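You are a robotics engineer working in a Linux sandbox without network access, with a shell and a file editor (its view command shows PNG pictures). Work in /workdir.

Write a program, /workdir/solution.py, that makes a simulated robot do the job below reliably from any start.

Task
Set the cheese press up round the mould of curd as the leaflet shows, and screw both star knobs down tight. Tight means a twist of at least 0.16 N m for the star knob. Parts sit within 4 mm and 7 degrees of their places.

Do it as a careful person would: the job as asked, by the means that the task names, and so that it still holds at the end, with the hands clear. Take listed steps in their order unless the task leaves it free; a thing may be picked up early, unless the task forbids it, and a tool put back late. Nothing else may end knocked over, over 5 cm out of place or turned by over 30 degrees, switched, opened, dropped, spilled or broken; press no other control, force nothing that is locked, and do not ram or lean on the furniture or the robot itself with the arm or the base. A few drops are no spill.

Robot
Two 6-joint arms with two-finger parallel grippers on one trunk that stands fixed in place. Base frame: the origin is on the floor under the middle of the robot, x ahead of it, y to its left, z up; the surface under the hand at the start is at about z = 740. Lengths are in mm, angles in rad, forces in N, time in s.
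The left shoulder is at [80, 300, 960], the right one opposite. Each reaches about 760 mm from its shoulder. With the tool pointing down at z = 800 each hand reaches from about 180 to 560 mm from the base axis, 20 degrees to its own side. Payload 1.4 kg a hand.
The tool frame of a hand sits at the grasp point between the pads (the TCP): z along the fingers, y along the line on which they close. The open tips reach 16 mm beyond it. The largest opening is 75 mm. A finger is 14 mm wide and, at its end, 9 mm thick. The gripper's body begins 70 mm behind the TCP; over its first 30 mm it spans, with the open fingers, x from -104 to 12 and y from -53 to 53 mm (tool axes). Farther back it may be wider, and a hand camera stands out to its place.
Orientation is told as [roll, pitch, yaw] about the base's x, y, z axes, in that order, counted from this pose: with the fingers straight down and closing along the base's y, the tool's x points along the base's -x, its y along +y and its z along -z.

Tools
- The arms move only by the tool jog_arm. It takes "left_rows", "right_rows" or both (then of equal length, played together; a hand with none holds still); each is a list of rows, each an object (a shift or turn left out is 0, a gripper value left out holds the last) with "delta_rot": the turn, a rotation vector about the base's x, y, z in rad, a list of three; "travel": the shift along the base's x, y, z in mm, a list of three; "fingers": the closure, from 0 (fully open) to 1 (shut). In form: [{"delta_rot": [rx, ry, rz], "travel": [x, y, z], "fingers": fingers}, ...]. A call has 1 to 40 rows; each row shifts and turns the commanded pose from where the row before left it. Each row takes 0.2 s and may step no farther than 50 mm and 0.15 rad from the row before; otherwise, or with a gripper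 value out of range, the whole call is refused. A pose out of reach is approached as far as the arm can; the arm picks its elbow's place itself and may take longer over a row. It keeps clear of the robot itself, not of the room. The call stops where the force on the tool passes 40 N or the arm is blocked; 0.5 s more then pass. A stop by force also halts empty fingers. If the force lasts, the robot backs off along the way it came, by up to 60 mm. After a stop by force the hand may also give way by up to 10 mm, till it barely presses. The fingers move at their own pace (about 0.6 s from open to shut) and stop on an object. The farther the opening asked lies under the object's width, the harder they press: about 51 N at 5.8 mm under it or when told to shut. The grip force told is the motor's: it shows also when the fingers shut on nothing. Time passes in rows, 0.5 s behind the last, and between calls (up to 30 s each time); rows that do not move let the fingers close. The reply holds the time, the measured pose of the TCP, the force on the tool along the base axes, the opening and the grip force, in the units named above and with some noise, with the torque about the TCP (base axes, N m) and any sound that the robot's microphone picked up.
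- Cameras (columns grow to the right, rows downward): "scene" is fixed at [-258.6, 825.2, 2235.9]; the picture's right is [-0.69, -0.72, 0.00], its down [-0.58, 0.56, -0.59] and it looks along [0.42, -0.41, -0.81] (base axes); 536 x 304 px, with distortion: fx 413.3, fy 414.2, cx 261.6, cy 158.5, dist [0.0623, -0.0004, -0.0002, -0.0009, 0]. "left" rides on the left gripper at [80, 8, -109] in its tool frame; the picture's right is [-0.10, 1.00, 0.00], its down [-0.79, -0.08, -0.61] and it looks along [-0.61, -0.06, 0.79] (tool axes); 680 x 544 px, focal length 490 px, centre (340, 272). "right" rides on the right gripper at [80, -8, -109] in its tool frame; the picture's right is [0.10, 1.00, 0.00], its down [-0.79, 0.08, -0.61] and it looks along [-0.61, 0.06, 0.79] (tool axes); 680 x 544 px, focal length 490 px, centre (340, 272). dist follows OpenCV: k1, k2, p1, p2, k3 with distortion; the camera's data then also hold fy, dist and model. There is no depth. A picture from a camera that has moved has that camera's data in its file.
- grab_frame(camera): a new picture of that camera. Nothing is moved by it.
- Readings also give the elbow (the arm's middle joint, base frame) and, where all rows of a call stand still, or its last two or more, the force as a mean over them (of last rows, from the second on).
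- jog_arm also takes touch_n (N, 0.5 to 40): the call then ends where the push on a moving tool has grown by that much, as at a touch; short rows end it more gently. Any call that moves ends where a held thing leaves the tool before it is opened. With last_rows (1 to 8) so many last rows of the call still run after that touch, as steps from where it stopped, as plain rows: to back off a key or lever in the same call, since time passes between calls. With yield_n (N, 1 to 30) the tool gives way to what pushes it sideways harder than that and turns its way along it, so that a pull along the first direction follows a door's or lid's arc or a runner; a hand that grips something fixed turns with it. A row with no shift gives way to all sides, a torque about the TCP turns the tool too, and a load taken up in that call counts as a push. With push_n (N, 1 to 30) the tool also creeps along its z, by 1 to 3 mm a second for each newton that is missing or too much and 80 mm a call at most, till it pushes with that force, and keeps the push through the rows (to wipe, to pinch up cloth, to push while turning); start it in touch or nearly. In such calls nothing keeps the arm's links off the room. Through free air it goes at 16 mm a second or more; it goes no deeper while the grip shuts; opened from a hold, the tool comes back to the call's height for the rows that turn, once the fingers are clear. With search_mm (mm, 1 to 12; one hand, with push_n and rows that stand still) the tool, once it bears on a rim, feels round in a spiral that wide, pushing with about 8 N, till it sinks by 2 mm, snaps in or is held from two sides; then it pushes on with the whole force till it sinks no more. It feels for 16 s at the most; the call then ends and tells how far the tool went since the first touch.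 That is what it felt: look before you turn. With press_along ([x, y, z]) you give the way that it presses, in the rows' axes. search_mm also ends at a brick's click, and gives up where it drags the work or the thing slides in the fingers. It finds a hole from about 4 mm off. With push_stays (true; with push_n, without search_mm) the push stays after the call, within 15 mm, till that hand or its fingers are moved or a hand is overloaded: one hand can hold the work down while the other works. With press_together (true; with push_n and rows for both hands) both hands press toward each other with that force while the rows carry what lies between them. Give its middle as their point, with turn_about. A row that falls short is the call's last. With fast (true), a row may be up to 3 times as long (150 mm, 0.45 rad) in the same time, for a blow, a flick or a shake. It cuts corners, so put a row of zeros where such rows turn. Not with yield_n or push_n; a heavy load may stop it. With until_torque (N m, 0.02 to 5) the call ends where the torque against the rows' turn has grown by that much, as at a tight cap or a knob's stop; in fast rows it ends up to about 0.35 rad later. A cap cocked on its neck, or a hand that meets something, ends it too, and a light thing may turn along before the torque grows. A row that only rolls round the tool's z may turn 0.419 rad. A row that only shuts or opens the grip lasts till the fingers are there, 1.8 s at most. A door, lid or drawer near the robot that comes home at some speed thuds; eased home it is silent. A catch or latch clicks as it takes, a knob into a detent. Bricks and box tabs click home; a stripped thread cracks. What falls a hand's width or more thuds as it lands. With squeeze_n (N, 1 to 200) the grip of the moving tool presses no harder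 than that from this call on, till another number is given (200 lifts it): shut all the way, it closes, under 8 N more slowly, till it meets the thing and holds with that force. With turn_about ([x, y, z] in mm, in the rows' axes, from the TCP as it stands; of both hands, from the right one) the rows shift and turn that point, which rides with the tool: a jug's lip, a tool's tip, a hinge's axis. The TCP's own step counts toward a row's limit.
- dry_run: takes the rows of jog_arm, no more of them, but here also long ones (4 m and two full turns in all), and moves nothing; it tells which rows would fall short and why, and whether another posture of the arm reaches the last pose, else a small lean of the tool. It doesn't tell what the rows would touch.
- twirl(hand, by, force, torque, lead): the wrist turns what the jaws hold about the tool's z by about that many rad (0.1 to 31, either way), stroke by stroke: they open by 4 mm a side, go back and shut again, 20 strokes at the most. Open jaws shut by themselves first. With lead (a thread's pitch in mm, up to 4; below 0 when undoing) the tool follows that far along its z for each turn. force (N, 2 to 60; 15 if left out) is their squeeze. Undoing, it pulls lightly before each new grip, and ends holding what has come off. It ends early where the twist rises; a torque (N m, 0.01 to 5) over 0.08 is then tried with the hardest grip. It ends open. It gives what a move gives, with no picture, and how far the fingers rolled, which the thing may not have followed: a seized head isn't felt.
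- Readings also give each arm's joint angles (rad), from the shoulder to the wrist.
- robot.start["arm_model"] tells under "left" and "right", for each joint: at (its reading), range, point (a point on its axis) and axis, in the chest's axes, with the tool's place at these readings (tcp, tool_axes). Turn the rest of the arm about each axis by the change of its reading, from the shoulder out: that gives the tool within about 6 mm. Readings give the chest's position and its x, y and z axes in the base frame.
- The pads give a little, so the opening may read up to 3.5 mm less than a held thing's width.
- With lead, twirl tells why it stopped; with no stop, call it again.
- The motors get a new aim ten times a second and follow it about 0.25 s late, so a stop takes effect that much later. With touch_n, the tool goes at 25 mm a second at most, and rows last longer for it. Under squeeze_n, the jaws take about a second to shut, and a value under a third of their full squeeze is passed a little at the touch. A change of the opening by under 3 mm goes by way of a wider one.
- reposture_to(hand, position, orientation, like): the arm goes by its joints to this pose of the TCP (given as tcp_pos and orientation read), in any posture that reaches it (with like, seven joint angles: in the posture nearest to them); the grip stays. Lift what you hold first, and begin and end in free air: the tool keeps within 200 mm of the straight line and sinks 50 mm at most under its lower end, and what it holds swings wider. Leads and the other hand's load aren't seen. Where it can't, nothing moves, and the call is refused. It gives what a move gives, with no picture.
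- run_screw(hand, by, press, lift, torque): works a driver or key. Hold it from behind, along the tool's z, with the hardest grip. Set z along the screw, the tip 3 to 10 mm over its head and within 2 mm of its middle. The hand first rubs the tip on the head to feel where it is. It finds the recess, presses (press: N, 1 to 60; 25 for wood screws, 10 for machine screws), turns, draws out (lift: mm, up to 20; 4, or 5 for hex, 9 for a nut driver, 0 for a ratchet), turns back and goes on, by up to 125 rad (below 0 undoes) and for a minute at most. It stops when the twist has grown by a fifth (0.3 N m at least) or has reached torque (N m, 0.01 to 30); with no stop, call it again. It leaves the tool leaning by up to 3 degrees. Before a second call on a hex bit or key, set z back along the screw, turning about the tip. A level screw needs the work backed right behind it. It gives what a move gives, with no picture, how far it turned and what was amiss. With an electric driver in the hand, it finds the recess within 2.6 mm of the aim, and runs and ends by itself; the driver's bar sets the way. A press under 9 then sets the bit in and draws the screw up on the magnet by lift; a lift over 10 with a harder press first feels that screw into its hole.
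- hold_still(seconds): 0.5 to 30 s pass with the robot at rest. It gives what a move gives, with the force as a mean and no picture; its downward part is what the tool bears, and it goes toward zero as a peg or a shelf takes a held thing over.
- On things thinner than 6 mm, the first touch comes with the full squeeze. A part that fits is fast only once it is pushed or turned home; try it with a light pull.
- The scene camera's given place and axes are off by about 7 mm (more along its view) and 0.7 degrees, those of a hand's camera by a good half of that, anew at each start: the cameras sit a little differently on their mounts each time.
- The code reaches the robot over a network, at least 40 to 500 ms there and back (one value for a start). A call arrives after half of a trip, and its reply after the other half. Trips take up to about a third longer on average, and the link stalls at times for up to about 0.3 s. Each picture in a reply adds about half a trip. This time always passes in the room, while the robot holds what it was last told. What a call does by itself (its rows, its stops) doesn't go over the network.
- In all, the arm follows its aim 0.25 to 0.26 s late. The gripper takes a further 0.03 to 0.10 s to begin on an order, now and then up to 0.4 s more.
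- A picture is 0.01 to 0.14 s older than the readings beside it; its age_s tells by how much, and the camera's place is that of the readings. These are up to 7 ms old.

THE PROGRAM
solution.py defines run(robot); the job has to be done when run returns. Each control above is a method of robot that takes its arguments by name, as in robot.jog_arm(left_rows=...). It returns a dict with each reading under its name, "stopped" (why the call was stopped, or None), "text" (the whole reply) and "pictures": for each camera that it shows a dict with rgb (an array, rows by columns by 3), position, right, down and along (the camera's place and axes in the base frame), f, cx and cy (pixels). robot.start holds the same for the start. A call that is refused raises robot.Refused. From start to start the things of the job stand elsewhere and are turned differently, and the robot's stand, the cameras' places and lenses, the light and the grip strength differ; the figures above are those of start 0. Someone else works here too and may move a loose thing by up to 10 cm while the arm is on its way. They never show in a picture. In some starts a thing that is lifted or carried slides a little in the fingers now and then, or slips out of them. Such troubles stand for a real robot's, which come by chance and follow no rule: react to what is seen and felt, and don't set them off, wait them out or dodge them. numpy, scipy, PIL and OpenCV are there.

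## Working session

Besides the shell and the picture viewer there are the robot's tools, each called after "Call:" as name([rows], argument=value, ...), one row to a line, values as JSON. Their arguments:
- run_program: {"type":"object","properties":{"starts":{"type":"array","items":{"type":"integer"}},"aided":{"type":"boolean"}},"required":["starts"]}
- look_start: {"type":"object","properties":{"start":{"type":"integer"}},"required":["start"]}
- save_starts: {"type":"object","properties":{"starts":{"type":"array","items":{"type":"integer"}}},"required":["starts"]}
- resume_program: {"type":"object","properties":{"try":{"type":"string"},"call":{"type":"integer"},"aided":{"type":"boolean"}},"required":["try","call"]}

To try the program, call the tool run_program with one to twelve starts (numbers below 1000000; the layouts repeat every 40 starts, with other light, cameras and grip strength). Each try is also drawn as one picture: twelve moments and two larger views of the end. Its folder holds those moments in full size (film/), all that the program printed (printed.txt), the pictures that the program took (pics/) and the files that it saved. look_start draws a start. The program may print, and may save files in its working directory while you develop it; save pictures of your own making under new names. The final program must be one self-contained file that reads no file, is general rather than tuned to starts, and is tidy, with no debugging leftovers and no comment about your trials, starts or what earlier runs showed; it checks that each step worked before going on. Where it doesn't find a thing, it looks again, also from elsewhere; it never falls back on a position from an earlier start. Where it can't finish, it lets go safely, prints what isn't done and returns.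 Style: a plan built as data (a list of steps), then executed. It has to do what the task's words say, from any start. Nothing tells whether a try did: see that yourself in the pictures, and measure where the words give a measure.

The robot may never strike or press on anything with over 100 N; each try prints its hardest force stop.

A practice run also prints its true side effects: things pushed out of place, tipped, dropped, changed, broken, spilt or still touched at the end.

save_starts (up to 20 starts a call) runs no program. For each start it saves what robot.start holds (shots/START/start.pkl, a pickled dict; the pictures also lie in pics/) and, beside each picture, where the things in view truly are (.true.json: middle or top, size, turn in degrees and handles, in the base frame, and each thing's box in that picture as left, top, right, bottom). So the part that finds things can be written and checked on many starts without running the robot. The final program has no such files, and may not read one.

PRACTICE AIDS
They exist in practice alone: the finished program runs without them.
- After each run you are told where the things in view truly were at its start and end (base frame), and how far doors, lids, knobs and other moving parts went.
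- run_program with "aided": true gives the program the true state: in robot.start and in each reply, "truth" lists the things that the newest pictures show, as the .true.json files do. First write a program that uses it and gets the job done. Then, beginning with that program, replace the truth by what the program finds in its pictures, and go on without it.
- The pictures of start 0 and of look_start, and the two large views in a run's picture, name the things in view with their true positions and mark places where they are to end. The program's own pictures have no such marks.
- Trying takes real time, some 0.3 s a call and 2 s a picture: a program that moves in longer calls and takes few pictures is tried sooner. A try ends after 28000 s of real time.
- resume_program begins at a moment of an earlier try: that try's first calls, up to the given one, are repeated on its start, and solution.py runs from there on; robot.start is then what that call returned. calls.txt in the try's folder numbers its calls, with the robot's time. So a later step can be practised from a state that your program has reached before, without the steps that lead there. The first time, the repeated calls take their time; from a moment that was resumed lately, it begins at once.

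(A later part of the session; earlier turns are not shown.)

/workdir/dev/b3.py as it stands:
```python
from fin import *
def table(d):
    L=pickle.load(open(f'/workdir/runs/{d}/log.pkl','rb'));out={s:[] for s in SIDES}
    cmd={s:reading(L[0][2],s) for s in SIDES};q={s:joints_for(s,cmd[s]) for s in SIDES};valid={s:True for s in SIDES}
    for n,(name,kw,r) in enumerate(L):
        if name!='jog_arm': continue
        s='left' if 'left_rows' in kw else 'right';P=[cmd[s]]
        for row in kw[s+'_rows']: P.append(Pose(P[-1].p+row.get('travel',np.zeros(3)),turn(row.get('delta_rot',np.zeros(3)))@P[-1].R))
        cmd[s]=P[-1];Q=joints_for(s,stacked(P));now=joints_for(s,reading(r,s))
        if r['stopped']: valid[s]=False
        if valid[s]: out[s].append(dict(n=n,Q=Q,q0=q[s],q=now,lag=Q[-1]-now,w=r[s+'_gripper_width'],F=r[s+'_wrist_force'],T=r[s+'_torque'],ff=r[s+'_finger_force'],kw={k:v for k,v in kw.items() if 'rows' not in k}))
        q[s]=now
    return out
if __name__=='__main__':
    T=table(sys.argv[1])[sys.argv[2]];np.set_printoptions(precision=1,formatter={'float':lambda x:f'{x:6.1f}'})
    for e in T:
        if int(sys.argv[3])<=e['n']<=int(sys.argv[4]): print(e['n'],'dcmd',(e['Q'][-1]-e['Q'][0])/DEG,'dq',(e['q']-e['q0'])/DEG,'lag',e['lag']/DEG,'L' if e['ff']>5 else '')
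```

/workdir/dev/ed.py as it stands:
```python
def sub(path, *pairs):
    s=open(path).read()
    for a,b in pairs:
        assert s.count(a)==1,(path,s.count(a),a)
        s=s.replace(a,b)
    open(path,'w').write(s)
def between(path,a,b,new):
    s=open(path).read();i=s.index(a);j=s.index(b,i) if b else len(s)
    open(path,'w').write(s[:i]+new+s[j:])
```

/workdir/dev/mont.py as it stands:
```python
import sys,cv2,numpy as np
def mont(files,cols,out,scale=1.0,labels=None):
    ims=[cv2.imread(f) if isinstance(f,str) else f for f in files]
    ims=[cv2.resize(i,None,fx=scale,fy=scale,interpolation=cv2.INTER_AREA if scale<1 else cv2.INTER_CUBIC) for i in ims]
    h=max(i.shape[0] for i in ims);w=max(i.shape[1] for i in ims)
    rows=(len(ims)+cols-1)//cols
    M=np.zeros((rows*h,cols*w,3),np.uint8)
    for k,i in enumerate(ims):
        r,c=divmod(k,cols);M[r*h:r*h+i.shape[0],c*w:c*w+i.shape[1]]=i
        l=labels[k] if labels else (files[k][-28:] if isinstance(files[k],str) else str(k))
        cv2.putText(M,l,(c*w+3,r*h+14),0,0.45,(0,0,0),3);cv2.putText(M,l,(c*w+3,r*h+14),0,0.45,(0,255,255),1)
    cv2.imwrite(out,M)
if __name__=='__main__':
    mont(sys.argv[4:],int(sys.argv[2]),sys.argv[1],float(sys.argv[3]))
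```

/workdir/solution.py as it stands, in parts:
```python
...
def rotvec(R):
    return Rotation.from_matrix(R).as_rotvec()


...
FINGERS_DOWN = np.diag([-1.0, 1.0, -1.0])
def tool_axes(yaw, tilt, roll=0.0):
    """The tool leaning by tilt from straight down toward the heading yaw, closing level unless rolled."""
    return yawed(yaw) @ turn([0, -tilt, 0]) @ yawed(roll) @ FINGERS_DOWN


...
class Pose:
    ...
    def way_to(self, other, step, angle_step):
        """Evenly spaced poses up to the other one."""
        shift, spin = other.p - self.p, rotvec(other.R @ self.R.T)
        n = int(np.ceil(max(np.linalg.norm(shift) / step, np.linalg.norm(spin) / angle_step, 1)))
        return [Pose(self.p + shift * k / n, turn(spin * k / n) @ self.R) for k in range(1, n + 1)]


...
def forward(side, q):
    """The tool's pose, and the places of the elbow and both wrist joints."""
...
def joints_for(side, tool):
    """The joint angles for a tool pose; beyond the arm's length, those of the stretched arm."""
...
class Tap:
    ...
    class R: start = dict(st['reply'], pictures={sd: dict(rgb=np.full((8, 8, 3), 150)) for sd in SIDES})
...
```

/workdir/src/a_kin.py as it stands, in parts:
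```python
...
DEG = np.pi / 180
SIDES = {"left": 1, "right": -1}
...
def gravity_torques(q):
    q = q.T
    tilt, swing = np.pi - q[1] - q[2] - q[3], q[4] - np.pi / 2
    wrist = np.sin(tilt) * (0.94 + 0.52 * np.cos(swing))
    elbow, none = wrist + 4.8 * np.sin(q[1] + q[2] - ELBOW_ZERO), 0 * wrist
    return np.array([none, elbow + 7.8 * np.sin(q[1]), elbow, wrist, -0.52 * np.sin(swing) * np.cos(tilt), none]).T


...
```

```bash
cd /workdir; cat src/d_vision.py
```

```text
# ---------------------------------------------------------------- pictures

EDGE_CONTRAST = 2.0
OPPONENT_COLOURS = np.array([[33, 34, 33], [110, -110, 0], [55, 55, -110]], np.float32)


def sample(image, pixels):
    pixels = np.asarray(pixels, np.float32)
    if pixels.ndim == 2:
        return sample(image, pixels[:, None])[:, 0]
    return cv2.remap(image, pixels[..., 0], pixels[..., 1], cv2.INTER_LINEAR)


def table_grey(rgb):
    """The colour of the bare table in a picture that shows much of it."""
    colours = rgb[::4, ::4].reshape(-1, 3) + 4.0
    colours = colours[(colours.mean(1) > 70) & (colours.mean(1) < 235)]
    tints, tint = np.log(colours[:, [0, 2]] / colours[:, [1]]), np.array([0.03, -0.04])
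    for spread in (0.15, 0.1, 0.06):
        near = np.linalg.norm(tints - tint, axis=1) < spread
        tint = np.median(tints[near], axis=0)
    return np.median(colours[near, 1]) * np.exp([tint[0], 0, tint[1]])


def in_colour(hsv, colour):
    return cv2.inRange(hsv, *zip(*np.array(colour, float))) // 255


class View:
    """A hand camera's picture, with the readings that place it."""

    def __init__(self, picture, model, joints, opening, grey):
        self.model, self.joints, self.opening = model, joints, opening
        self.focal, self.centre = picture["f"], np.array([picture["cx"], picture["cy"]]) - 0.5
        balanced = (picture["rgb"] / grey).astype(np.float32)
        self.hsv = cv2.cvtColor(cv2.blur(balanced, (3, 3)), cv2.COLOR_RGB2HSV)
        self.tones = cv2.transform(np.sqrt(cv2.GaussianBlur(balanced, (0, 0), 0.7) + 0.05), OPPONENT_COLOURS)
        self.place()

    def place(self, margin=4):
        """Takes the camera's pose from the arm's model and masks the gripper."""
        self.tool = self.model.true_tool(self.joints)
        self.camera = self.tool @ self.model.mount
        covered = np.zeros(self.hsv.shape[:2], np.uint8)
        for piece in gripper_pieces(self.model.side, self.opening):
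            hull = cv2.convexHull(self.project(self.tool.world(piece)).round().astype(np.int32))
            cv2.fillConvexPoly(covered, hull, 1)
        covered[-30:] = 1
        self.free = 1 - cv2.dilate(covered, np.ones((2 * margin + 1,) * 2, np.uint8)).astype(np.float32)
        self.in_front = []

    def between_fingers(self):
        """The same view for a thing in the grip, which may stand before the fingers as well as behind them."""
        view = copy(self)
        view.free = np.ones_like(self.free)
        pieces = gripper_pieces(self.model.side, self.opening + 3)
        view.in_front = [Body(Shape([Hull(piece) for piece in pieces], []), self.tool)]
        return view

    def project(self, points, camera=None):
        ahead = (camera or self.camera).local(points)
        return self.focal * ahead[..., :2] / np.maximum(ahead[..., 2:], 1) + self.centre

    def on_level(self, pixels, z):
        """Where the rays of these pixels meet the height z."""
        flat = (np.asarray(pixels, float) - self.centre) / self.focal
        rays = np.concatenate([flat, np.ones_like(flat[..., :1])], axis=-1) @ self.camera.R.T
        return self.camera.p + rays * (z - self.camera.p[2]) / np.minimum(rays[..., 2:], -1e-3)

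    def shows(self, points, others=()):
        seen = sample(self.free, self.project(points)) > 0.99
        for body in (*others, *self.in_front):
            seen &= ~body.hides(self.camera.p, points)
        return seen

    def outline(self, body, others=()):
        """The body's edge samples in sight: points, pixels, normals in the picture, weights."""
        edges = body.shape.edges(body.pose.local(self.camera.p))
        edges = edges[self.shows(body.pose.world(edges[:, :3]), [body, *others])]
        points = body.pose.world(edges[:, :3])
        pixels = self.project(points)
        along = self.project(points + 0.1 * edges[:, 3:6] @ body.pose.R.T) - pixels
        return points, pixels, unit(along[:, ::-1] * [-1, 1] + 1e-12), edges[:, 6]

    def nearest_edges(self, pixels, normals, blur):
        """How far along each normal the likeliest edge lies, and how clear it is (0 to 1)."""
        reach = np.ceil(2.5 * blur) + 1
        offsets = np.arange(-reach, reach + 0.1, 0.5)
        lines = pixels[:, None] + offsets[:, None] * normals[:, None]
        beside = (normals[:, ::-1] * [1, -1])[:, None]
        tones = sum(sample(self.tones, lines + k * beside) for k in (-1.5, 0, 1.5)) / 3
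        step = np.linalg.norm(tones[:, 2:] - tones[:, :-2], axis=2)
        before, middle, after = step[:, :-2], step[:, 1:-1], step[:, 2:]
        peaks = (middle >= before) & (middle > after) & (sample(self.free, lines)[:, 2:-2] > 0.99)
        clear = peaks * middle ** 2 / (middle ** 2 + EDGE_CONTRAST ** 2)
        fine = offsets[2:-2] + 0.25 * np.clip((before - after) / np.minimum(before - 2 * middle + after, -1e-6), -1, 1)
        best = np.arange(len(pixels)), (clear * np.exp(-0.5 * (offsets[2:-2] / (1.5 * blur)) ** 2)).argmax(1)
        return fine[best], clear[best]

    def on_edges(self, pixels, normals, weights, blur=1.0):
        """For each try (a column of pixels), the share of an outline that lies on edges."""
        smooth, across = cv2.GaussianBlur(self.tones, (0, 0), blur), normals[:, None].astype(np.float32)
        step = sample(smooth, pixels + across) - sample(smooth, pixels - across)
        step, counted = np.einsum("ijk,ijk->ij", step, step) * blur / 4, sample(self.free, pixels) * weights[:, None]
        return (counted * step / (step + EDGE_CONTRAST ** 2)).sum(0) / (counted.sum(0) + 0.15 * weights.sum())


@dataclass
class Match:
    pose: Pose
    score: float  # the share of the outline in sight that lies on edges
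    samples: int  # how much of the outline is in sight
    stray: float = 0.0  # how unlikely the pose was beforehand

    @property
    def merit(self):
        return self.score - 0.008 * self.stray


def fit(view, body, spread, others=(), frame=None, start=None):
    """Lays a body's outline on a picture's edges.

    spread tells how far the body may be off: three shifts and three turns in frame (the base's axes at the
    body if left out). The search begins at the pose start.
    """
    frame = frame or Pose(body.pose.p, np.eye(3))
    first = frame.inverse() @ (start or body.pose) @ body.pose.inverse() @ frame
    prior, x = np.diag(np.maximum(spread, 1e-6) ** -2.0), np.r_[first.p, rotvec(first.R)]

    def moved():
        return frame @ Pose(x[:3], turn(x[3:])) @ frame.inverse() @ body.pose

    for blur in (5, 3.5, 2.5, 1.5, 1, 1)[bool(start):]:
        points, pixels, normals, weights = view.outline(Body(body.shape, moved()), others)
        if len(points) < 6:
            return Match(body.pose, 0.0, 0)
        gaps, clear = view.nearest_edges(pixels, normals, blur)
        slope = np.stack([((view.project(points + 0.01 * axis) - pixels) * normals).sum(1) * 100
                          for axis in frame.R.T], axis=1)
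        slope, change = np.c_[slope, np.cross(frame.local(points) - x[:3], slope)], np.zeros(6)
        for tolerance in (1, 0.7, 0.5, 0.5):
            trust = weights * clear / (1 + ((gaps - slope @ change) / (tolerance * blur)) ** 2) ** 2 / (2 * blur) ** 2
            change = np.linalg.solve(slope.T @ (slope * trust[:, None]) + prior, slope.T @ (trust * gaps) - prior @ x)
        x = x + change
    agrees = np.abs(gaps - slope @ change) < 1.2
    return Match(moved(), float((weights * clear * agrees).sum() / weights.sum()), len(points), x @ prior @ x)


def likely_starts(view, body, spread, others, frame, colour, count):
    """Tries a body's outline at many poses within spread; returns the best few, each with how well it fits."""
    frame, outline = frame or Pose(body.pose.p, np.eye(3)), view.outline(body, others)
    if len(outline[0]) < 6:
        return []
    points, _, normals, weights = (column[::len(column) // 90 + 1] for column in outline)
    moves = np.random.default_rng(0).normal(size=(700 * count, 6))
    likely, moves = -0.004 * (moves ** 2).sum(1), moves * spread
    turns = Rotation.from_rotvec(moves[:, 3:]).as_matrix()
    pixels = view.project(frame.world((turns @ frame.local(points).T).transpose(2, 0, 1) + moves[:, :3]))
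    pixels, starts = pixels.astype(np.float32), []
    likely += view.on_edges(pixels, normals, weights, np.clip(pixels[0].std(0).mean() / 7, 1, 2.5))
    if colour:
        likely += 0.4 * sample(in_colour(view.hsv, colour), 0.9 * pixels + 0.1 * pixels.mean(0)).mean(0)
    for _ in range(count):
        k = likely.argmax()
        starts.append((likely[k], body, frame @ Pose(moves[k, :3], turns[k]) @ frame.inverse() @ body.pose))
        likely[np.abs(pixels[::8] - pixels[::8, [k]]).mean((0, 2)) < 2.5] = -np.inf
    return starts


def fit_widely(view, shape, guesses, spread, others=(), frame=None, colour=None, count=5):
    """Like fit, for a thing that may be off by much more than the width of its edges; returns several matches."""
    bodies = [Body(shape, guess) for guess in guesses]
    edges = bodies[0].pose.world(shape.edges(bodies[0].pose.local(view.camera.p))[:, :3])
    cloud = edges + np.random.default_rng(0).normal(size=edges.shape) * max(spread[:3])
    others = [other for other in others if other.hides(view.camera.p, np.vstack([edges, cloud])).any()]
    starts = [start for body in bodies
              for start in likely_starts(view, body, spread, others, frame, colour, max(count // len(bodies), 2))]
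    starts = sorted(starts, key=lambda start: -start[0])[:count] + [(0, bodies[0], None)]
    return [fit(view, body, spread, others, frame, start) for _, body, start in starts]
```

```bash
cd /workdir; cat dev/fin.py | head -40; ls dev; cat > dev/b4.py <<'E'
from b3 import *
import glob
np.set_printoptions(precision=2,linewidth=200,suppress=True)
rows=[]
for d in sorted(glob.glob('/workdir/runs/01[78]_*')):
    d=d.split('/')[-1]
    T=table(d)
    for s in SIDES:
        E=[e for e in T[s] if not e['kw'] or e['kw']=={'touch_n':14}]
        out=[]
        for j in range(6):
            X=[];Y=[]
            for e in E:
                Q=e['Q'][:,j]
                # last monotone run
                k=len(Q)-1
                sg=np.sign(Q[-1]-Q[-2]) if abs(Q[-1]-Q[-2])>1e-9 else 0
                if sg==0: continue
                while k>0 and (Q[k]-Q[k-1])*sg>0:k-=1
                if abs(Q[-1]-Q[k])<4*DEG: continue
                g=gravity_torques(e['q'])[j]
                X.append([sg,sg*abs(g),1,g]);Y.append(e['lag'][j]/DEG)
            X=np.array(X);Y=np.array(Y)
            if len(Y)<8: out.append('-');continue
            if j in(0,5): X=X[:,[0,2]]
            c=np.linalg.lstsq(X,Y,rcond=None)[0]
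            out.append(f"{c} r{np.std(X@c-Y):.2f}")
        print(d,s[0],len(E),*out,sep=' | ')
E
cd dev; OMP_NUM_THREADS=1 python b4.py
```

```text
import sys,glob,pickle,time
sys.path.insert(0,'/workdir/dev')
from mont import mont
for _f in sorted(glob.glob('/workdir/src/*.py')): exec(compile(open(_f).read(),_f,'exec'))
np.set_printoptions(linewidth=200,suppress=True,precision=2)
def reading(r,sd): return Pose(np.array(r[sd+'_tcp_pos']),Rotation.from_euler('xyz',r[sd+'_orientation']).as_matrix()@FINGERS_DOWN)
def mkview(e,M,grey):
    sd=e[1];v=View(e[3],M[sd],joints_for(sd,reading(e[5],sd)),e[5][sd+'_gripper_width'],grey[sd]);v.rgb=e[3]['rgb'];v.tag=e[2];return v
def draw(v,bodies,z=1,crop=False,gamma=.7,others=(),pad=25):
    img=(255*(v.rgb[:,:,::-1]/255.)**gamma*(0.7+0.3*v.free[...,None])).astype(np.uint8)
    U=[v.outline(b,[o for o in bodies if o is not b]+list(others))[1] for b in bodies];o=np.zeros(2)
    if crop and len(U[0]):
        lo,hi=U[0].min(0),U[0].max(0);r=int((hi-lo).max()/2+pad);o=((lo+hi)/2-r).round();z=crop/(2*r)
        img=cv2.warpAffine(img,np.array([[1,0,-o[0]],[0,1,-o[1]]]),(2*r,2*r))
    img=cv2.resize(img,None,fx=z,fy=z,interpolation=cv2.INTER_CUBIC)
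    for k,uu in enumerate(U):
        for u in uu: cv2.circle(img,tuple((((u-o+.5)*z-.5)*16).round().astype(int).tolist()),14,[(0,0,255),(0,255,0),(255,0,255)][min(k,2)],-1,cv2.LINE_AA,4)
    return img[::-1,::-1].copy()
def calrun(path,verbose=False):
    L=pickle.load(open(path,'rb'));P=[e for e in L if e[0]=='pic'];M={s:ArmModel(s) for s in SIDES};S=[];press=None
    grey={s:table_grey([e for e in P if e[1]==s][0][3]['rgb']) for s in SIDES}
    for sd in SIDES:
        for e in [e for e in P if e[1]==sd and e[2]=='finger'][:1]:
            S.append(sight_fingers(mkview(e,M,grey)));calibrate(list(M.values()),S,press or upright(0,0))
        for e in [e for e in P if e[1]==sd and e[2]=='cal']:
            v=mkview(e,M,grey);r=find_board(v);s=sight_press(v,r) if r else None
            if s: S.append(s);press,ms=calibrate(list(M.values()),S,press or r)
            if verbose: print(sd,r and r.p,s is not None,press and press.p)
    if verbose:
        print(ms,heading(press.R[:,0])/DEG)
        for m in M.values(): print(m.errors*np.r_[[1/DEG]*6,1,1,1,[1/DEG]*3,1,1,1])
    return L,P,M,grey,press,S
a1.py
a2.py
a3.py
armx.py
b1.py
b2.py
b3.py
b_try.py
ba.pkl
cal17.pkl
cal23.pkl
d1.py
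d2.py
d3.py
d4.py
d5.py
d6.py
d7.py
e1.py
e2.py
e3.py
e4.py
e_ins.py
ed.py
fin.py
kin.py
lag.npy
lay.py
lay2.py
lays.py
lib.py
m1.png
m17.png
m2.png
m23.png
m3.png
m_013_start17.png
m_013_start2.png
m_013_start31.png
mk.py
mont.py
o.txt
o1.txt
o2.txt
obs.pkl
obs_013_start17.pkl
obs_013_start2.pkl
obs_013_start31.pkl
obs_013_start7.pkl
obs_014_start42.pkl
obs_014_start47.pkl
obs_014_start54.pkl
obs_014_start61.pkl
obs_014_start65.pkl
obs_014_start71.pkl
ov.py
ovs.py
pnp.pkl
rp.py
s17_5.pkl
shp.py
st.pkl
suffix.py
t1.py
t10.py
t11.py
t12.py
t13.py
t14.py
t15.py
t16.py
t2.py
t3.py
t4.py
t5.py
t6.py
t7.py
t8.py
t9.py
u1.py
u10.py
u11.py
u12.py
u13.py
u14.py
u14a.txt
u14b.txt
u2.py
u3.py
u4.py
u5.py
u6.py
u7.py
u8.py
u9.py
v1.py
v2.py
v3.py
v4.py
v5.py
v6.py
vis.py
w1.py
w2.py
w3.py
w4.py
w5.py
w6.py
w7.py
x1.py
x_fric.py
y1.py
y2.py
y3.py
y4.py
y5.py
y6.py
y7.py
y8.py
y9.py
z1.py
z2.py
z3.py
z4.py
z5.py
z6.py
z7.py
017_start80 | l | 153 | - | - | - | - | - | -
017_start80 | r | 265 | - | - | - | - | - | -
017_start83 | l | 124 | - | - | - | - | - | -
017_start83 | r | 36 | - | - | - | - | - | -
017_start86 | l | 109 | - | - | - | - | - | -
017_start86 | r | 11 | - | - | - | - | - | -
017_start89 | l | 77 | - | - | - | - | - | -
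017_start89 | r | 123 | - | - | - | - | - | -
017_start92 | l | 137 | - | - | - | - | - | -
017_start92 | r | 65 | - | - | - | - | - | -
017_start95 | l | 115 | - | - | - | - | - | -
017_start95 | r | 107 | - | - | - | - | - | -
018_start40 | l | 139 | - | - | - | - | - | -
018_start40 | r | 74 | - | - | - | - | - | -
018_start41 | l | 178 | - | - | - | - | - | -
018_start41 | r | 138 | - | - | - | - | - | -
018_start43 | l | 120 | - | - | - | - | - | -
018_start43 | r | 47 | - | - | - | - | - | -
018_start46 | l | 134 | - | - | - | - | - | -
018_start46 | r | 58 | - | - | - | - | - | -
018_start52 | l | 131 | - | - | - | - | - | -
018_start52 | r | 94 | - | - | - | - | - | -
018_start58 | l | 205 | - | - | - | - | - | -
018_start58 | r | 139 | - | - | - | - | - | -
018_start67 | l | 119 | - | - | - | - | - | -
018_start67 | r | 103 | - | - | - | - | - | -
018_start77 | l | 99 | - | - | - | - | - | -
018_start77 | r | 132 | - | - | - | - | - | -
```

```bash
cd /workdir/dev; python - <<'E'
from ed import sub
sub('b4.py',("Q=e['Q'][:,j]\n","Q=e['Q'][:,j];Q=Q[np.r_[True,np.abs(np.diff(Q))>1e-6]]\n                if len(Q)<2: continue\n"))
E
OMP_NUM_THREADS=1 python b4.py
```

```text
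017_start80 | l | 153 | [0.14 0.13] r0.12 | [ 0.25  0.01 -0.13  0.  ] r0.29 | [ 0.53 -0.07 -0.19  0.02] r0.43 | [ 0.53 -0.44  0.08 -0.29] r0.54 | [ 0.19 -1.42  0.04 -1.77] r0.27 | [0.28 0.11] r0.21
017_start80 | r | 265 | [ 0.03 -0.05] r0.13 | [ 0.03  0.04  0.49 -0.06] r0.28 | [ 0.21  0.01  0.45 -0.15] r0.39 | [-0.26  0.51  0.36 -1.2 ] r0.59 | [ 0.2   1.46 -0.13 -0.57] r0.20 | [0.02 0.21] r0.36
017_start83 | l | 124 | [0.08 0.22] r0.19 | [ 0.14  0.02 -0.07  0.03] r0.25 | [ 0.64 -0.06 -0.42  0.04] r0.37 | [ 0.41 -0.44 -0.04  0.04] r0.36 | [ 0.03 -1.2   0.07 -2.5 ] r0.17 | [0.21 0.3 ] r0.28
017_start83 | r | 36 | [0.06 0.  ] r0.10 | [-0.05  0.04 -0.44  0.04] r0.26 | [-0.88  0.19  2.97 -0.61] r0.63 | [-0.21  0.42 -0.07 -0.08] r0.35 | [ 0.16  4.61 -0.06  3.84] r0.20 | [ 0.14 -0.02] r0.17
017_start86 | l | 109 | [ 0.1  -0.04] r0.26 | [-0.02  0.05  0.42 -0.1 ] r0.27 | [ 2.25 -0.43 -1.62  0.36] r0.48 | [-0.08  0.35  0.15 -0.65] r0.30 | [ 0.19 -8.3   0.08 -7.69] r0.12 | [0.12 0.13] r0.29
017_start86 | r | 11 | [0.13 0.1 ] r0.28 | [-0.08  0.04  0.18 -0.04] r0.35 | [-4.73  0.93 -0.88  0.15] r0.38 | - | - | -
017_start89 | l | 77 | [-0.01 -0.02] r0.19 | [ 0.16  0.02  0.26 -0.02] r0.36 | [ 2.73 -0.5  -1.79  0.27] r0.78 | [ 0.41 -0.94  0.56 -1.07] r0.65 | [0.13 3.91 0.12 3.93] r0.17 | [ 0.  -0.1] r0.30
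017_start89 | r | 123 | [ 0.04 -0.  ] r0.15 | [ 0.09  0.03 -0.18  0.01] r0.29 | [-0.81  0.2  -0.02  0.  ] r0.52 | [-0.24  0.73  0.21 -0.28] r0.68 | [ 0.06  0.41 -0.02 -0.02] r0.14 | [ 0.2  -0.01] r0.26
017_start92 | l | 137 | [0.19 0.17] r0.22 | [ 0.57 -0.05 -0.13 -0.02] r0.51 | [-3.63  0.66  3.34 -0.57] r0.90 | [-0.02 -0.03 -0.17  0.12] r0.45 | [ 0.2  -0.15  0.02 -0.19] r0.17 | [0.19 0.07] r0.24
017_start92 | r | 65 | [0.14 0.  ] r0.14 | [ 0.87 -0.06  0.47 -0.06] r0.26 | [ 0.63 -0.07  0.17 -0.04] r0.46 | [-0.16  0.19  0.61 -1.01] r0.44 | [ -0.06 -10.43  -0.03 -13.56] r0.25 | [0.12 0.03] r0.19
017_start95 | l | 115 | [ 0.12 -0.07] r0.22 | [ 0.86 -0.08  0.75 -0.11] r0.47 | [ 1.86 -0.39 -1.98  0.49] r1.15 | [ 0.14 -0.52 -0.54 -0.33] r0.79 | [ 0.17  1.75 -0.17  1.55] r0.21 | [ 0.03 -0.16] r0.29
017_start95 | r | 107 | [-0.05  0.14] r0.21 | [-0.38  0.09 -0.28  0.01] r0.35 | [ 0.87 -0.13  0.73 -0.2 ] r0.73 | [ 0.34 -0.29  0.23 -0.34] r0.41 | [ 0.14 -2.65  0.22 -4.21] r0.25 | [0.08 0.  ] r0.21
018_start40 | l | 139 | [0.12 0.16] r0.19 | [ 0.07  0.03 -0.11 -0.  ] r0.36 | [ 0.3  -0.03 -0.11  0.  ] r0.59 | [ 0.34 -0.21  0.09 -0.12] r0.63 | [0.26 0.04 0.02 0.42] r0.16 | [0.32 0.27] r0.28
018_start40 | r | 74 | [0.03 0.03] r0.15 | [ 0.82 -0.05  0.48 -0.08] r0.32 | [ 0.49 -0.07  0.4  -0.04] r0.64 | [ 0.19 -0.24  0.2  -0.81] r0.44 | [ 0.09  3.13 -0.11  1.21] r0.17 | [0.13 0.04] r0.19
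018_start41 | l | 178 | [0.05 0.12] r0.18 | [-0.05  0.05 -0.16  0.01] r0.38 | [-0.5   0.16  0.29 -0.13] r0.53 | [ 0.69 -0.58  0.2   0.  ] r0.66 | [0.14 0.86 0.23 1.6 ] r0.40 | [0.24 0.19] r0.25
018_start41 | r | 138 | [ 0.1  -0.07] r0.16 | [ 0.13  0.03  0.38 -0.06] r0.25 | [-0.31  0.13 -1.07  0.27] r0.50 | [ 0.36 -0.39 -0.12 -0.35] r0.38 | [ 0.18  0.04  0.05 -0.8 ] r0.26 | [ 0.1 -0.1] r0.24
018_start43 | l | 120 | [0.04 0.12] r0.36 | [ 0.02  0.02 -0.17  0.04] r0.43 | [-1.66  0.4   0.67 -0.22] r0.60 | [ 0.32 -0.21  0.03  0.45] r0.47 | [ 0.21 -0.69  0.22 -0.83] r0.24 | [0.08 0.11] r0.38
018_start43 | r | 47 | [0.01 0.13] r0.29 | [-0.01  0.04 -0.16  0.01] r0.26 | [-1.62  0.38  2.2  -0.48] r0.51 | [-0.11  0.67  0.1  -0.12] r0.39 | [ 0.15 -2.91 -0.07 -2.55] r0.18 | [0.18 0.12] r0.29
018_start46 | l | 134 | [0.1  0.18] r0.20 | [-0.21  0.09  0.2  -0.02] r0.25 | [-0.95  0.23  0.17 -0.08] r0.45 | [-0.12  0.58  0.74 -1.41] r0.56 | [ 0.21 -2.46  0.12 -1.98] r0.23 | [0.09 0.09] r0.28
018_start46 | r | 58 | [ 0.05 -0.05] r0.19 | [ 0.08  0.03 -0.08  0.  ] r0.27 | [ 0.32 -0.02  1.   -0.23] r0.43 | [ 0.07  0.05  0.34 -0.38] r0.25 | [ 0.2   0.1  -0.15  0.21] r0.09 | [ 0.1 -0.1] r0.20
018_start52 | l | 131 | [0.16 0.21] r0.20 | [-0.07  0.05 -0.28  0.03] r0.37 | [ 0.36 -0.02 -1.06  0.17] r0.58 | [ 0.05 -0.03  0.34 -0.66] r0.47 | [ 0.22  0.55  0.07 -0.87] r0.20 | [0.38 0.41] r0.37
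018_start52 | r | 94 | [0.14 0.01] r0.16 | [ 0.81 -0.06  0.59 -0.09] r0.26 | [ 0.35 -0.05  1.09 -0.2 ] r0.55 | [ 0.1  -0.03  0.04 -0.45] r0.48 | [  0.22 -26.72  -0.03 -27.47] r0.28 | [ 0.17 -0.01] r0.24
018_start58 | l | 205 | [ 0.06 -0.02] r0.20 | [-0.28  0.07  0.5  -0.05] r0.42 | [ 1.11 -0.17 -0.47  0.02] r0.75 | [ 0.07 -0.19  0.53 -0.81] r0.45 | [ 0.18 -0.25 -0.03  0.45] r0.15 | [ 0.13 -0.03] r0.23
018_start58 | r | 139 | [ 0.06 -0.12] r0.24 | [ 0.82 -0.07 -0.37  0.05] r0.37 | [ 0.12 -0.02  1.25 -0.26] r0.69 | [ 0.21  0.05 -0.26  0.66] r0.43 | [ 0.2  -0.47 -0.   -0.27] r0.12 | [0.15 0.04] r0.22
018_start67 | l | 119 | [0.17 0.19] r0.22 | [ 0.63 -0.03  0.06 -0.02] r0.35 | [ 1.46 -0.23 -1.39  0.31] r0.45 | [ 0.23 -0.25  0.14 -0.61] r0.43 | [ 0.16 -0.68 -0.04 -1.68] r0.16 | [0.31 0.18] r0.27
018_start67 | r | 103 | [-0.02  0.31] r0.25 | [ 0.29  0.   -0.19  0.04] r0.28 | [-0.97  0.22  0.91 -0.22] r0.44 | [ 0.05  0.3   0.01 -0.35] r0.44 | [ 0.09 -0.16  0.13  0.12] r0.36 | [0.09 0.32] r0.24
018_start77 | l | 99 | [0.09 0.03] r0.14 | [ 0.14  0.02 -0.25  0.02] r0.32 | [-1.07  0.25  0.92 -0.2 ] r0.56 | [-0.08  0.3   0.47 -0.85] r0.53 | [ 0.07  0.41 -0.09 -0.77] r0.25 | [0.21 0.15] r0.27
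018_start77 | r | 132 | [0.07 0.18] r0.22 | [ 0.16  0.01 -0.02  0.01] r0.25 | [-0.16  0.08  1.11 -0.23] r0.43 | [-0.05  0.41  0.   -0.09] r0.35 | [ 0.22 -0.46  0.25 -0.14] r0.23 | [0.16 0.25] r0.30
```

```bash
cd /workdir/dev; grep -n "STATE\|TROUBLE\|plan " ../runs/018_start58/lines.txt | head -30; awk '/STATE 0/,/STATE 1/' ../runs/018_start58/lines.txt | cut -c1-190 | head -70
```

```text
40:[44] STATE 0
43:[46] plan whey tray [546.1 150.5 740.7] y8.7 l0.0 left tilt 53 at (-4, 60, 18.5) cost 2.2 yaw -3>10 direct 4s
121:[103] TROUBLE the left hand was stopped: something is in its way
184:[164] TROUBLE no whey tray was found
263:[242] TROUBLE no whey tray was found
342:[320] TROUBLE no whey tray was found
422:[399] TROUBLE no whey tray was found
500:[476] TROUBLE no whey tray was found
578:[553] TROUBLE no whey tray was found
657:[631] TROUBLE no whey tray was found
658:[631] TROUBLE it was not possible to fit the whey tray
[44] STATE 0
[45]   mv l 1 [507. 155. 899.] err [-2.1  1.1  4.1] [-0.4 -0.4 -0.4] F [-11.3, 4.0, -2.4] w 75.1  
[46]  scan 1s tray(546,151)~3
[46] plan whey tray [546.1 150.5 740.7] y8.7 l0.0 left tilt 53 at (-4, 60, 18.5) cost 2.2 yaw -3>10 direct 4s
[47]   mv l 1 [500. 213. 793.] err [ 4.7 -4.  -1.2] [-0.2  0.1 -0.1] F [3.1, -2.1, -1.8] w 75.1  
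[48]   open l 28 -> 27.5 0.0 
[49]  match whey tray [546.9 152.8 741.3] y9.0 l0.1 shift [0.9 2.3 0.6] sc 0.88 fill 0.88 n254
[50]   mv l 2 [540. 213. 763.] err [-2.8  2.3  0.5] [-0.2  0.3  0.2] F [-1.9, 0.2, 1.8] w 27.5  
[51]  match whey tray [547.1 152.5 741.7] y9.0 l0.0 shift [ 0.2 -0.3  0.4] sc 0.90 fill 0.56 n123
[52]   mv l 1 [540. 213. 764.] err [0.9 0.9 2.4] [-0.2 -0.1  0.1] F [-0.9, 1.0, 1.2] w 27.5  
[53]   mv l 1 [540. 213. 764.] err [-0.3  0.4 -1.6] [ 0.1 -0.1  0.2] F [0.1, 0.4, 1.6] w 27.5  
[54]   open l 0 -> 4.1 56.4 
[55]   mv l 1 [540. 213. 789.] err [-4.3  0.6 -8.9] [ 0.5  1.5 -0. ] F [1.7, -0.5, -4.8] w 4.1  
[56]  load shift [ 0.2 -0.1 -0.1] turn [ 0.3 -0.3 -0.4] sc 0.81 fill 0.59 n121 
[57]   mv l 2 [535.   2. 809.] err [-2.6  3.8  3.8] [ 1.2 -0.3 -0.5] F [-3.4, 3.1, 0.0] w 4.1  
[58]  load shift [0.  0.2 0.1] turn [-0.1  0.   0. ] sc 0.86 fill 0.59 n121 
[58]  assembly [0.4 0.3 1.1] 0.62 n98
[59]   mv l 1 [534.   2. 807.] err [ 1.8 -2.1 -1.3] [-0.2 -0.1 -0.1] F [-0.8, 0.9, 0.5] w 4.1  
[60]  load shift [ 0.1  0.2 -0.1] turn [-0.  -0.1  0. ] sc 0.83 fill 0.60 n122 
[60]  assembly [-0.1  0.3  1.5] 0.59 n108
[61]   mv l 1 [534.   2. 806.] err [ 1.1 -0.9 -1.7] [-0.4  0.   0.1] F [0.4, -1.8, -1.0] w 4.1  
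[62]  load shift [ 0.1  0.  -0.2] turn [ 0. -0.  0.] sc 0.82 fill 0.61 n122 
[62]  assembly [0.2 0.5 1.6] 0.62 n112
[63]   mv l 1 [534.   2. 804.] err [ 0.4 -1.1 -0.3] [-0.1 -0.  -0.1] F [0.5, -1.3, -0.5] w 4.1  
[63] lined whey tray (0, 0) [-1.1 -1.3  5.2] tilt 53 head 9
[64]   mv l 1 [534.   1. 782.] err [ 4.5 -3.8 12.1] [-1.2 -1.4  0. ] F [-0.3, -0.1, 0.4] w 4.1  
[65]   mv l 1 [534.   1. 782.] err [ 4.5 -4.1  8.3] [-1.5 -1.4  0. ] F [-0.7, -0.5, 2.4] w 4.1  
[66]  press [ 4.5 -4.1  8.3] then [ 2.4 -4.2 10.4]
[66] lower whey tray FAILED [ 1.3 -5.5  7.4]
[67]   mv l 1 [537.  -3. 811.] err [ -2.8   3.5 -15.5] [1.1 1.2 0.2] F [-0.1, 0.4, -1.9] w 4.1  
[68]   mv l 1 [537.  -3. 811.] err [1.5 1.  2.1] [ 0.4  0.  -0. ] F [-1.9, 0.2, -1.1] w 4.1  
[69]   mv l 1 [535.   2. 809.] err [-1.2 -0.7  0. ] [-0.   0.1 -0.4] F [0.3, -0.3, -2.7] w 4.1  
[70]  load shift [-1.1 -0.5 -1.3] turn [ 1.  -0.2 -1.3] sc 0.82 fill 0.62 n120 
[70]  assembly [0.3 0.4 1.9] 0.62 n105
[71]   mv l 1 [532.   2. 808.] err [-0.4  0.6  2.7] [-0.3  0.1 -0. ] F [-1.8, 1.6, -0.4] w 4.1  
[72]  load shift [ 0.3  0.  -0.1] turn [-0.   0.   0.1] sc 0.83 fill 0.62 n121 
[72]  assembly [ 0.6 -0.5  1.1] 0.65 n100
[73]   mv l 1 [533.   1. 806.] err [ 1.  -0.3  3. ] [-0.3 -0.1 -0. ] F [-1.0, 0.6, 0.4] w 4.1  
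[74]  load shift [ 0.3  0.  -0.2] turn [-0.1 -0.   0.2] sc 0.83 fill 0.61 n121 
[74]  assembly [ 0.7 -0.9  1.1] 0.64 n102
[74] lined whey tray (-2.5, 0) [-3.4 -0.6 11. ] tilt 53 head 9
[75]   mv l 1 [534.   0. 781.] err [ 6.9 -2.4  9.5] [-0.5 -1.9  0.6] F [0.8, -0.3, 1.3] w 4.1  
[76]   mv l 1 [534.   0. 781.] err [ 7.5 -2.7  8.4] [-0.9 -2.1  0.4] F [1.5, -0.9, 1.7] w 4.1  
[77]  press [ 7.5 -2.7  8.4] then [ 9.4 -0.7 10.1]
[77] lower whey tray FAILED [ 6.  -1.2  7.1]
[78]   mv l 1 [543.  -0. 810.] err [ -4.5   2.1 -14. ] [ 1.1  1.4 -0. ] F [-2.6, 2.0, -1.4] w 4.1  
[79]   mv l 1 [543.  -0. 810.] err [-0.5 -2.7  0.1] [-0.1  0.4 -0.5] F [1.1, -1.5, -2.5] w 4.1  
[80]   mv l 1 [536.   2. 809.] err [ 1.9 -2.   2. ] [-0.5 -0.3 -0.4] F [2.5, -2.1, -2.2] w 4.1  
[81]  load shift [ 0.3  0.  -0.2] turn [-0.  -0.1  0.1] sc 0.82 fill 0.63 n121 
[81]  assembly [ 0.8 -0.2  1.7] 0.66 n101
[82]   mv l 1 [539.   2. 808.] err [-1.3 -0.9  3.1] [-0.2 -0.1 -0.2] F [-0.8, 0.6, -0.9] w 4.1  
[83]  load shift [ 0.3  0.1 -0.2] turn [-0.1  0.   0.1] sc 0.83 fill 0.63 n120 
[83]  assembly [0.5 0.6 1.6] 0.64 n100
[84]   mv l 1 [539.   3. 807.] err [-0.6 -0.9  3.4] [-0.1 -0.1 -0.1] F [-1.7, 0.8, -0.5] w 4.1  
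[85]  load shift [ 0.2  0.  -0.1] turn [-0.1 -0.   0.1] sc 0.84 fill 0.62 n119 
[85]  assembly [-0.2  1.   1.1] 0.61 n99
[86]   mv l 1 [538.   3. 805.] err [ 1.  -1.6  2.1] [-0.1 -0.2 -0.1] F [1.8, -3.4, 0.0] w 4.1  
[86] lined whey tray (3, 0) [ 2.4 -1.4  9.1] tilt 53 head 9
[87]   mv l 1 [539.   2. 781.] err [ 4.5 -1.3  8.4] [-0.7 -1.2  0.1] F [-0.9, 0.8, 1.7] w 4.1  
[88]   mv l 1 [539.   2. 781.] err [ 3.9 -1.4  7.2] [-0.5 -0.9  0.3] F [-2.5, 2.1, 2.1] w 4.1  
[89]  press [ 3.9 -1.4  7.2] then [2.9 0.6 9.5]
[89] lower whey tray FAILED [ 5.2 -0.8  6.5]
[90]   mv l 1 [542.   2. 810.] err [ -1.3   0.9 -17.5] [0.5 0.7 0. ] F [2.2, -2.6, -2.6] w 4.1  
[91]   mv l 1 [542.   2. 810.] err [-4.1  0.7  0.1] [ 0.4  1.2 -0.4] F [1.6, -2.0, -1.2] w 4.1  
[92]   mv l 1 [537.   2. 809.] err [ 2.5 -1.4  1.8] [-0.3 -0.4 -0.3] F [2.3, -2.8, -2.4] w 4.1  
[93]  load shift [ 0.  -0.  -0.3] turn [ 0.1 -0.1 -0.1] sc 0.83 fill 0.64 n118 
[93]  assembly [0.3 0.5 2.1] 0.63 n100
[94]   mv l 1 [536.   5. 808.] err [ 2.7 -4.3  2.6] [-0.6 -0.2 -0.5] F [2.8, -3.6, -2.2] w 4.1  
[95]  load shift [ 0.2  0.1 -0.1] turn [-0.1  0.   0.1] sc 0.84 fill 0.63 n119 
[95]  assembly [0.3 1.2 1.7] 0.61 n100
```

```bash
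cd /workdir/dev; OMP_NUM_THREADS=1 python b3.py 018_start58 left 1 103
```

```text
1 dcmd [  -0.0  -18.7   -2.2    3.4   -0.0   -0.0] dq [  -0.1  -19.0   -1.2    2.9    0.1   -0.0] lag [   0.1    0.3   -1.0    0.6   -0.1    0.0] 
4 dcmd [  36.9    1.3   -2.9   -0.8   -0.1    1.8] dq [  37.0    1.7   -3.4   -0.9   -0.3    2.0] lag [   0.0   -0.1   -0.5    0.7    0.1   -0.1] 
6 dcmd [   7.3   24.3  -34.2    9.2    5.9   27.6] dq [   7.6   23.6  -33.4    8.9    5.9   27.8] lag [  -0.2    0.6   -1.3    0.9    0.1   -0.3] 
8 dcmd [ -14.4   -7.2    6.6   -0.4  -15.6  -44.9] dq [ -14.6   -6.8    6.5   -0.0  -15.5  -45.4] lag [  -0.0    0.3   -1.2    0.6    0.0    0.1] 
10 dcmd [  10.7  -19.4   21.6   -9.0    8.7   43.6] dq [  10.5  -18.9   20.6   -8.6    8.5   43.2] lag [   0.2   -0.2   -0.3    0.1    0.2    0.5] 
12 dcmd [   4.1    0.9   -0.6    1.4    7.4  -27.5] dq [   4.2    0.6   -0.8    1.4    7.5  -26.7] lag [   0.1    0.1   -0.1    0.2    0.2   -0.3] 
14 dcmd [ -66.7  -14.7   21.6   -1.9  -16.3  -19.5] dq [ -67.0  -14.9   22.0   -1.8  -16.0  -20.1] lag [   0.3    0.3   -0.5    0.2   -0.2    0.2] 
35 dcmd [  42.1   38.4  -34.1    9.0    6.4   22.1] dq [  42.6   38.4  -34.4    8.9    6.4   22.7] lag [  -0.2    0.2   -0.3    0.3   -0.2   -0.3] 
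37 dcmd [  -8.5    2.5    5.1  -27.4    0.2   -0.5] dq [  -8.4    3.0    4.2  -26.9    0.1   -0.5] lag [  -0.3   -0.3    0.7   -0.2   -0.2   -0.3] 
39 dcmd [ -12.7   -3.2    5.2   -2.1    0.2   -0.4] dq [ -13.0   -2.8    5.5   -2.3   -0.1   -0.9] lag [   0.1   -0.6    0.4    0.0    0.1    0.2] 
41 dcmd [   0.3   -8.9    3.6   25.2    0.4    0.5] dq [   0.5   -9.2    4.2   24.7    0.7    1.0] lag [  -0.2   -0.3   -0.3    0.5   -0.2   -0.3] 
43 dcmd [  44.4   10.2  -15.5    5.2   -1.0    1.0] dq [  44.3    9.9  -15.5    5.3   -1.1    0.8] lag [  -0.1    0.0   -0.2    0.4   -0.2   -0.1] 
45 dcmd [ -26.4   18.8  -19.4    1.0    0.4   -0.8] dq [ -26.5   17.2  -17.5    0.1    0.2   -1.3] lag [  -0.0    1.6   -2.2    1.2    0.1    0.3] 
47 dcmd [  -4.6  -22.7   87.3 -111.8    7.7    6.0] dq [  -4.2  -20.9   84.6 -110.8    7.9    6.3] lag [  -0.4   -0.2    0.5    0.2   -0.1    0.0] 
48 dcmd [   0.0    0.0    0.0    0.0    0.0    0.0] dq [  -0.0   -0.0    0.2    0.1    0.1    0.0] lag [  -0.4   -0.2    0.4    0.1   -0.2   -0.0] 
50 dcmd [  -1.6   10.1   -8.9   -1.7   -0.8   -0.9] dq [  -1.9    9.6   -8.3   -1.6   -1.0   -0.9] lag [  -0.1    0.4   -0.3    0.0    0.1   -0.1] 
52 dcmd [   0.3    0.5   -0.7    0.0    0.2   -0.1] dq [   0.1    0.1   -0.7    0.3    0.1   -0.0] lag [   0.1    0.7   -0.3   -0.2    0.2   -0.2] 
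53 dcmd [   0.2    0.4    0.0   -0.2    0.2   -0.1] dq [   0.3    0.7    0.1   -0.7    0.5    0.0] lag [   0.1    0.4   -0.4    0.2   -0.1   -0.3] 
54 dcmd [   0.0    0.0    0.0    0.0    0.0    0.0] dq [   0.1   -0.1   -0.0    0.2    0.2   -0.1] lag [  -0.0    0.5   -0.3    0.0   -0.3   -0.2] L
55 dcmd [  -0.0   -5.3    0.0    5.3   -0.0   -0.0] dq [   0.1   -4.4   -0.2    6.1    0.2   -0.1] lag [  -0.1   -0.4   -0.1   -0.8   -0.5   -0.1] L
57 dcmd [  29.1   11.9  -35.4   33.9   30.5   29.2] dq [  29.1   10.7  -34.2   34.1   30.4   28.7] lag [  -0.2    0.7   -1.3   -0.9   -0.3    0.4] L
59 dcmd [   0.0    1.2   -1.0    0.1   -0.5    1.4] dq [   0.0    1.7   -1.6   -0.2   -0.7    1.4] lag [  -0.2    0.2   -0.7   -0.7   -0.2    0.4] L
61 dcmd [   0.0   -0.4    0.6    0.2    0.1    0.1] dq [  -0.1   -0.0    0.3   -0.0   -0.1    0.4] lag [  -0.1   -0.2   -0.4   -0.5    0.0    0.1] L
63 dcmd [  -0.0   -0.1    0.3   -0.1    0.1   -0.3] dq [   0.0    0.0    0.1   -0.1    0.1   -0.3] lag [  -0.2   -0.4   -0.2   -0.5    0.1    0.1] L
64 dcmd [   0.0    2.8    0.7   -3.5    0.0    0.0] dq [   0.0    1.7    0.5   -4.1    0.0    0.0] lag [  -0.1    0.7   -0.1    0.2    0.1    0.1] L
65 dcmd [   0.0    1.2    0.0    0.7    0.0   -0.0] dq [   0.0    0.5    0.2   -0.7   -0.1    0.1] lag [  -0.1    1.4   -0.3    1.6    0.2   -0.1] L
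66 dcmd [  -0.0   -0.4   -3.3    3.6   -0.0   -0.0] dq [   0.1    0.4   -2.9    5.4   -0.0    0.3] lag [  -0.2    0.7   -0.7   -0.1    0.2   -0.3] L
67 dcmd [  -0.0   -2.3   -0.6    2.9   -0.0   -0.0] dq [  -0.1   -0.5   -0.7    2.8    0.1    0.0] lag [  -0.2   -1.0   -0.6   -0.1    0.1   -0.4] L
68 dcmd [   0.0   -1.6   -0.2    0.1   -0.1   -0.0] dq [  -0.1   -1.7   -0.5    0.7    0.0   -0.4] lag [  -0.1   -0.9   -0.2   -0.6   -0.0    0.0] L
69 dcmd [  -0.1   -0.8    3.1   -3.1    0.0   -0.1] dq [  -0.0   -1.0    3.4   -3.3   -0.3   -0.3] lag [  -0.1   -0.7   -0.5   -0.5    0.3    0.2] L
71 dcmd [   0.5    0.6   -1.1    1.7    1.4   -0.1] dq [   0.3    0.0   -0.8    2.0    1.0    0.1] lag [  -0.0   -0.2   -0.8   -0.7    0.6    0.1] L
73 dcmd [   0.1    0.9   -0.4   -0.5    0.3   -0.0] dq [   0.0    0.6   -0.6   -0.2    0.1   -0.0] lag [   0.1    0.1   -0.6   -1.0    0.9    0.1] L
75 dcmd [   0.0    3.5    0.9   -4.3    0.0    0.0] dq [   0.0    3.2    0.1   -5.1    1.0   -0.0] lag [   0.1    0.4    0.2   -0.2   -0.2    0.2] L
76 dcmd [   0.0    0.3    0.7    0.8   -1.0    0.1] dq [  -0.1    0.1    0.4   -1.0   -0.2   -0.2] lag [   0.2    0.6    0.5    1.5   -0.9    0.4] L
77 dcmd [  -0.5    0.2   -3.8    3.3   -0.3   -0.5] dq [  -0.5    0.6   -3.1    5.0   -0.8   -0.2] lag [   0.2    0.3   -0.2   -0.1   -0.4    0.2] L
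78 dcmd [  -0.0   -2.3   -0.6    2.9   -0.0   -0.0] dq [   0.1   -0.8   -0.8    3.4    0.0    0.1] lag [   0.1   -1.2   -0.0   -0.6   -0.5    0.0] L
79 dcmd [  -0.2   -1.4   -0.0   -0.5   -0.1   -0.1] dq [  -0.1   -1.3   -0.5    0.1   -0.6   -0.3] lag [  -0.0   -1.3    0.4   -1.2    0.1    0.2] L
80 dcmd [   0.2   -1.5    3.4   -2.2    0.5    0.3] dq [   0.1   -1.6    3.4   -3.0   -0.0   -0.0] lag [   0.0   -1.2    0.4   -0.5    0.6    0.5] L
82 dcmd [  -0.1    0.6   -0.6    0.8    0.2    0.2] dq [  -0.0    0.0   -0.2    0.7    0.1    0.2] lag [  -0.1   -0.6   -0.0   -0.4    0.7    0.5] L
84 dcmd [  -0.2    0.6   -0.0   -0.5   -0.0   -0.0] dq [  -0.1    0.1    0.0   -0.2   -0.1   -0.0] lag [  -0.2   -0.1   -0.1   -0.7    0.7    0.5] L
86 dcmd [  -0.1    0.5    0.4   -0.7   -0.1    0.0] dq [  -0.0    0.4   -0.0   -0.6    0.0   -0.0] lag [  -0.3   -0.1    0.3   -0.8    0.6    0.6] L
87 dcmd [   0.0    3.3    0.7   -4.0    0.0    0.0] dq [  -0.1    2.5    0.8   -4.8    0.2   -0.2] lag [  -0.1    0.6    0.3    0.1    0.5    0.8] L
88 dcmd [   0.2    0.8   -0.1    0.9   -0.1    0.2] dq [   0.1    0.3   -0.5    0.8    0.2    0.3] lag [  -0.0    1.1    0.7    0.1    0.2    0.7] L
89 dcmd [  -0.3   -0.4   -2.2    2.4   -0.2   -0.3] dq [  -0.1   -0.2   -1.0    2.5   -0.2   -0.2] lag [  -0.2    0.9   -0.5    0.0    0.2    0.6] L
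90 dcmd [  -0.0   -2.4   -0.6    3.0   -0.0   -0.0] dq [  -0.0   -0.2   -0.6    1.8   -0.1    0.1] lag [  -0.2   -1.2   -0.5    1.3    0.3    0.5] L
91 dcmd [  -0.0   -2.1   -0.2    1.3    0.1   -0.1] dq [   0.0   -2.5   -0.2    3.0   -0.6    0.0] lag [  -0.2   -0.8   -0.5   -0.4    0.9    0.4] L
92 dcmd [   0.3   -0.3    1.8   -2.6    0.5    0.2] dq [   0.2   -0.3    1.6   -3.2    0.3   -0.1] lag [  -0.2   -0.8   -0.3    0.2    1.1    0.7] L
94 dcmd [  -0.1   -0.5    1.2    0.1    0.1    0.2] dq [  -0.1   -0.3    0.3    0.1   -0.5   -0.0] lag [  -0.2   -1.0    0.5    0.2    1.6    0.9] L
96 dcmd [  -0.1   -0.1    1.1   -0.4    0.4    0.2] dq [   0.2   -0.4    1.1   -1.1    0.4    0.1] lag [  -0.5   -0.7    0.4    0.9    1.7    0.9] L
98 dcmd [  -0.3    0.3    0.2    0.4   -0.0    0.1] dq [  -0.0    0.1    0.3    0.2    0.1   -0.1] lag [  -0.8   -0.5    0.3    1.1    1.6    1.1] L
99 dcmd [   0.0    3.2    0.8   -4.0    0.0    0.0] dq [   0.1    1.8    0.7   -3.3    0.5    0.4] lag [  -0.8    1.0    0.4    0.3    1.1    0.7] L
100 dcmd [  -0.1    1.5   -0.0   -0.7   -0.5   -0.4] dq [   0.2    0.8    0.0   -1.7    1.3    0.1] lag [  -1.1    1.7    0.4    1.3   -0.7    0.2] L
101 dcmd [  -0.2   -1.3   -1.9    3.1   -0.1   -0.2] dq [  -0.1   -0.1   -1.1    2.8   -0.2   -0.1] lag [  -1.1    0.5   -0.5    1.7   -0.5    0.1] L
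102 dcmd [  -0.0   -2.2   -0.6    2.7   -0.0   -0.0] dq [  -0.1   -0.7   -1.0    3.6   -1.0    0.4] lag [  -1.1   -1.0    0.0    0.8    0.4   -0.3] L
103 dcmd [   0.1   -1.5    0.4   -0.8    0.9   -0.4] dq [  -0.1   -1.0    0.5    0.9   -0.3   -0.9] lag [  -1.0   -1.4   -0.1   -1.0    1.6    0.2] L
```

```bash
cd /workdir; cp -r src src_v018; cat > dev/x_hyst.py <<'E'

def run(robot):
    import pickle
    def rd(r,s): return Pose(np.array(r[s+'_tcp_pos'],float),Rotation.from_euler('xyz',r[s+'_orientation']).as_matrix()@FINGERS_DOWN)
    cmd={s:rd(robot.start,s) for s in SIDES};out=[]
    def go(goals,tag,step=30,**kw):
        rows={}
        n=max(len(cmd[s].way_to(goals[s],step,0.11)) for s in SIDES)
        for s in SIDES:
            sh,sp=goals[s].p-cmd[s].p,rotvec(goals[s].R@cmd[s].R.T)
            rows[s+'_rows']=[dict(travel=(sh/n).tolist(),delta_rot=(sp/n).tolist())]*n+[{}]
            cmd[s]=goals[s]
        r=robot.jog_arm(**rows,**kw)
        out.append((tag,{s:(joints_for(s,cmd[s]),joints_for(s,rd(r,s)),r[s+'_joint angles'],r[s+'_wrist_force']) for s in SIDES},r['stopped']))
    for k,(x,y,z,tilt) in enumerate([(420,300,900,20),(560,290,880,53),(330,300,990,20)]):
        go({s:Pose(np.array([x,y*SIDES[s],z],float),tool_axes(0,tilt*DEG)) for s in SIDES},(k,'go'))
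        q0={s:joints_for(s,cmd[s]) for s in SIDES}
        for a in np.r_[np.arange(.25,1.8,.25),np.arange(1.5,-1.8,-.25),np.arange(-1.5,1.8,.25),[-1.75,1.75,-1.75,0,1.75]]:
            go({s:forward(s,q0[s]+a*DEG*np.array([1,1,1,-1,1,1]))[0] for s in SIDES},(k,a))
    pickle.dump(out,open('hyst.pkl','wb'))
E
cat src/*.py dev/x_hyst.py > solution.py
```

```text
(no output)
```

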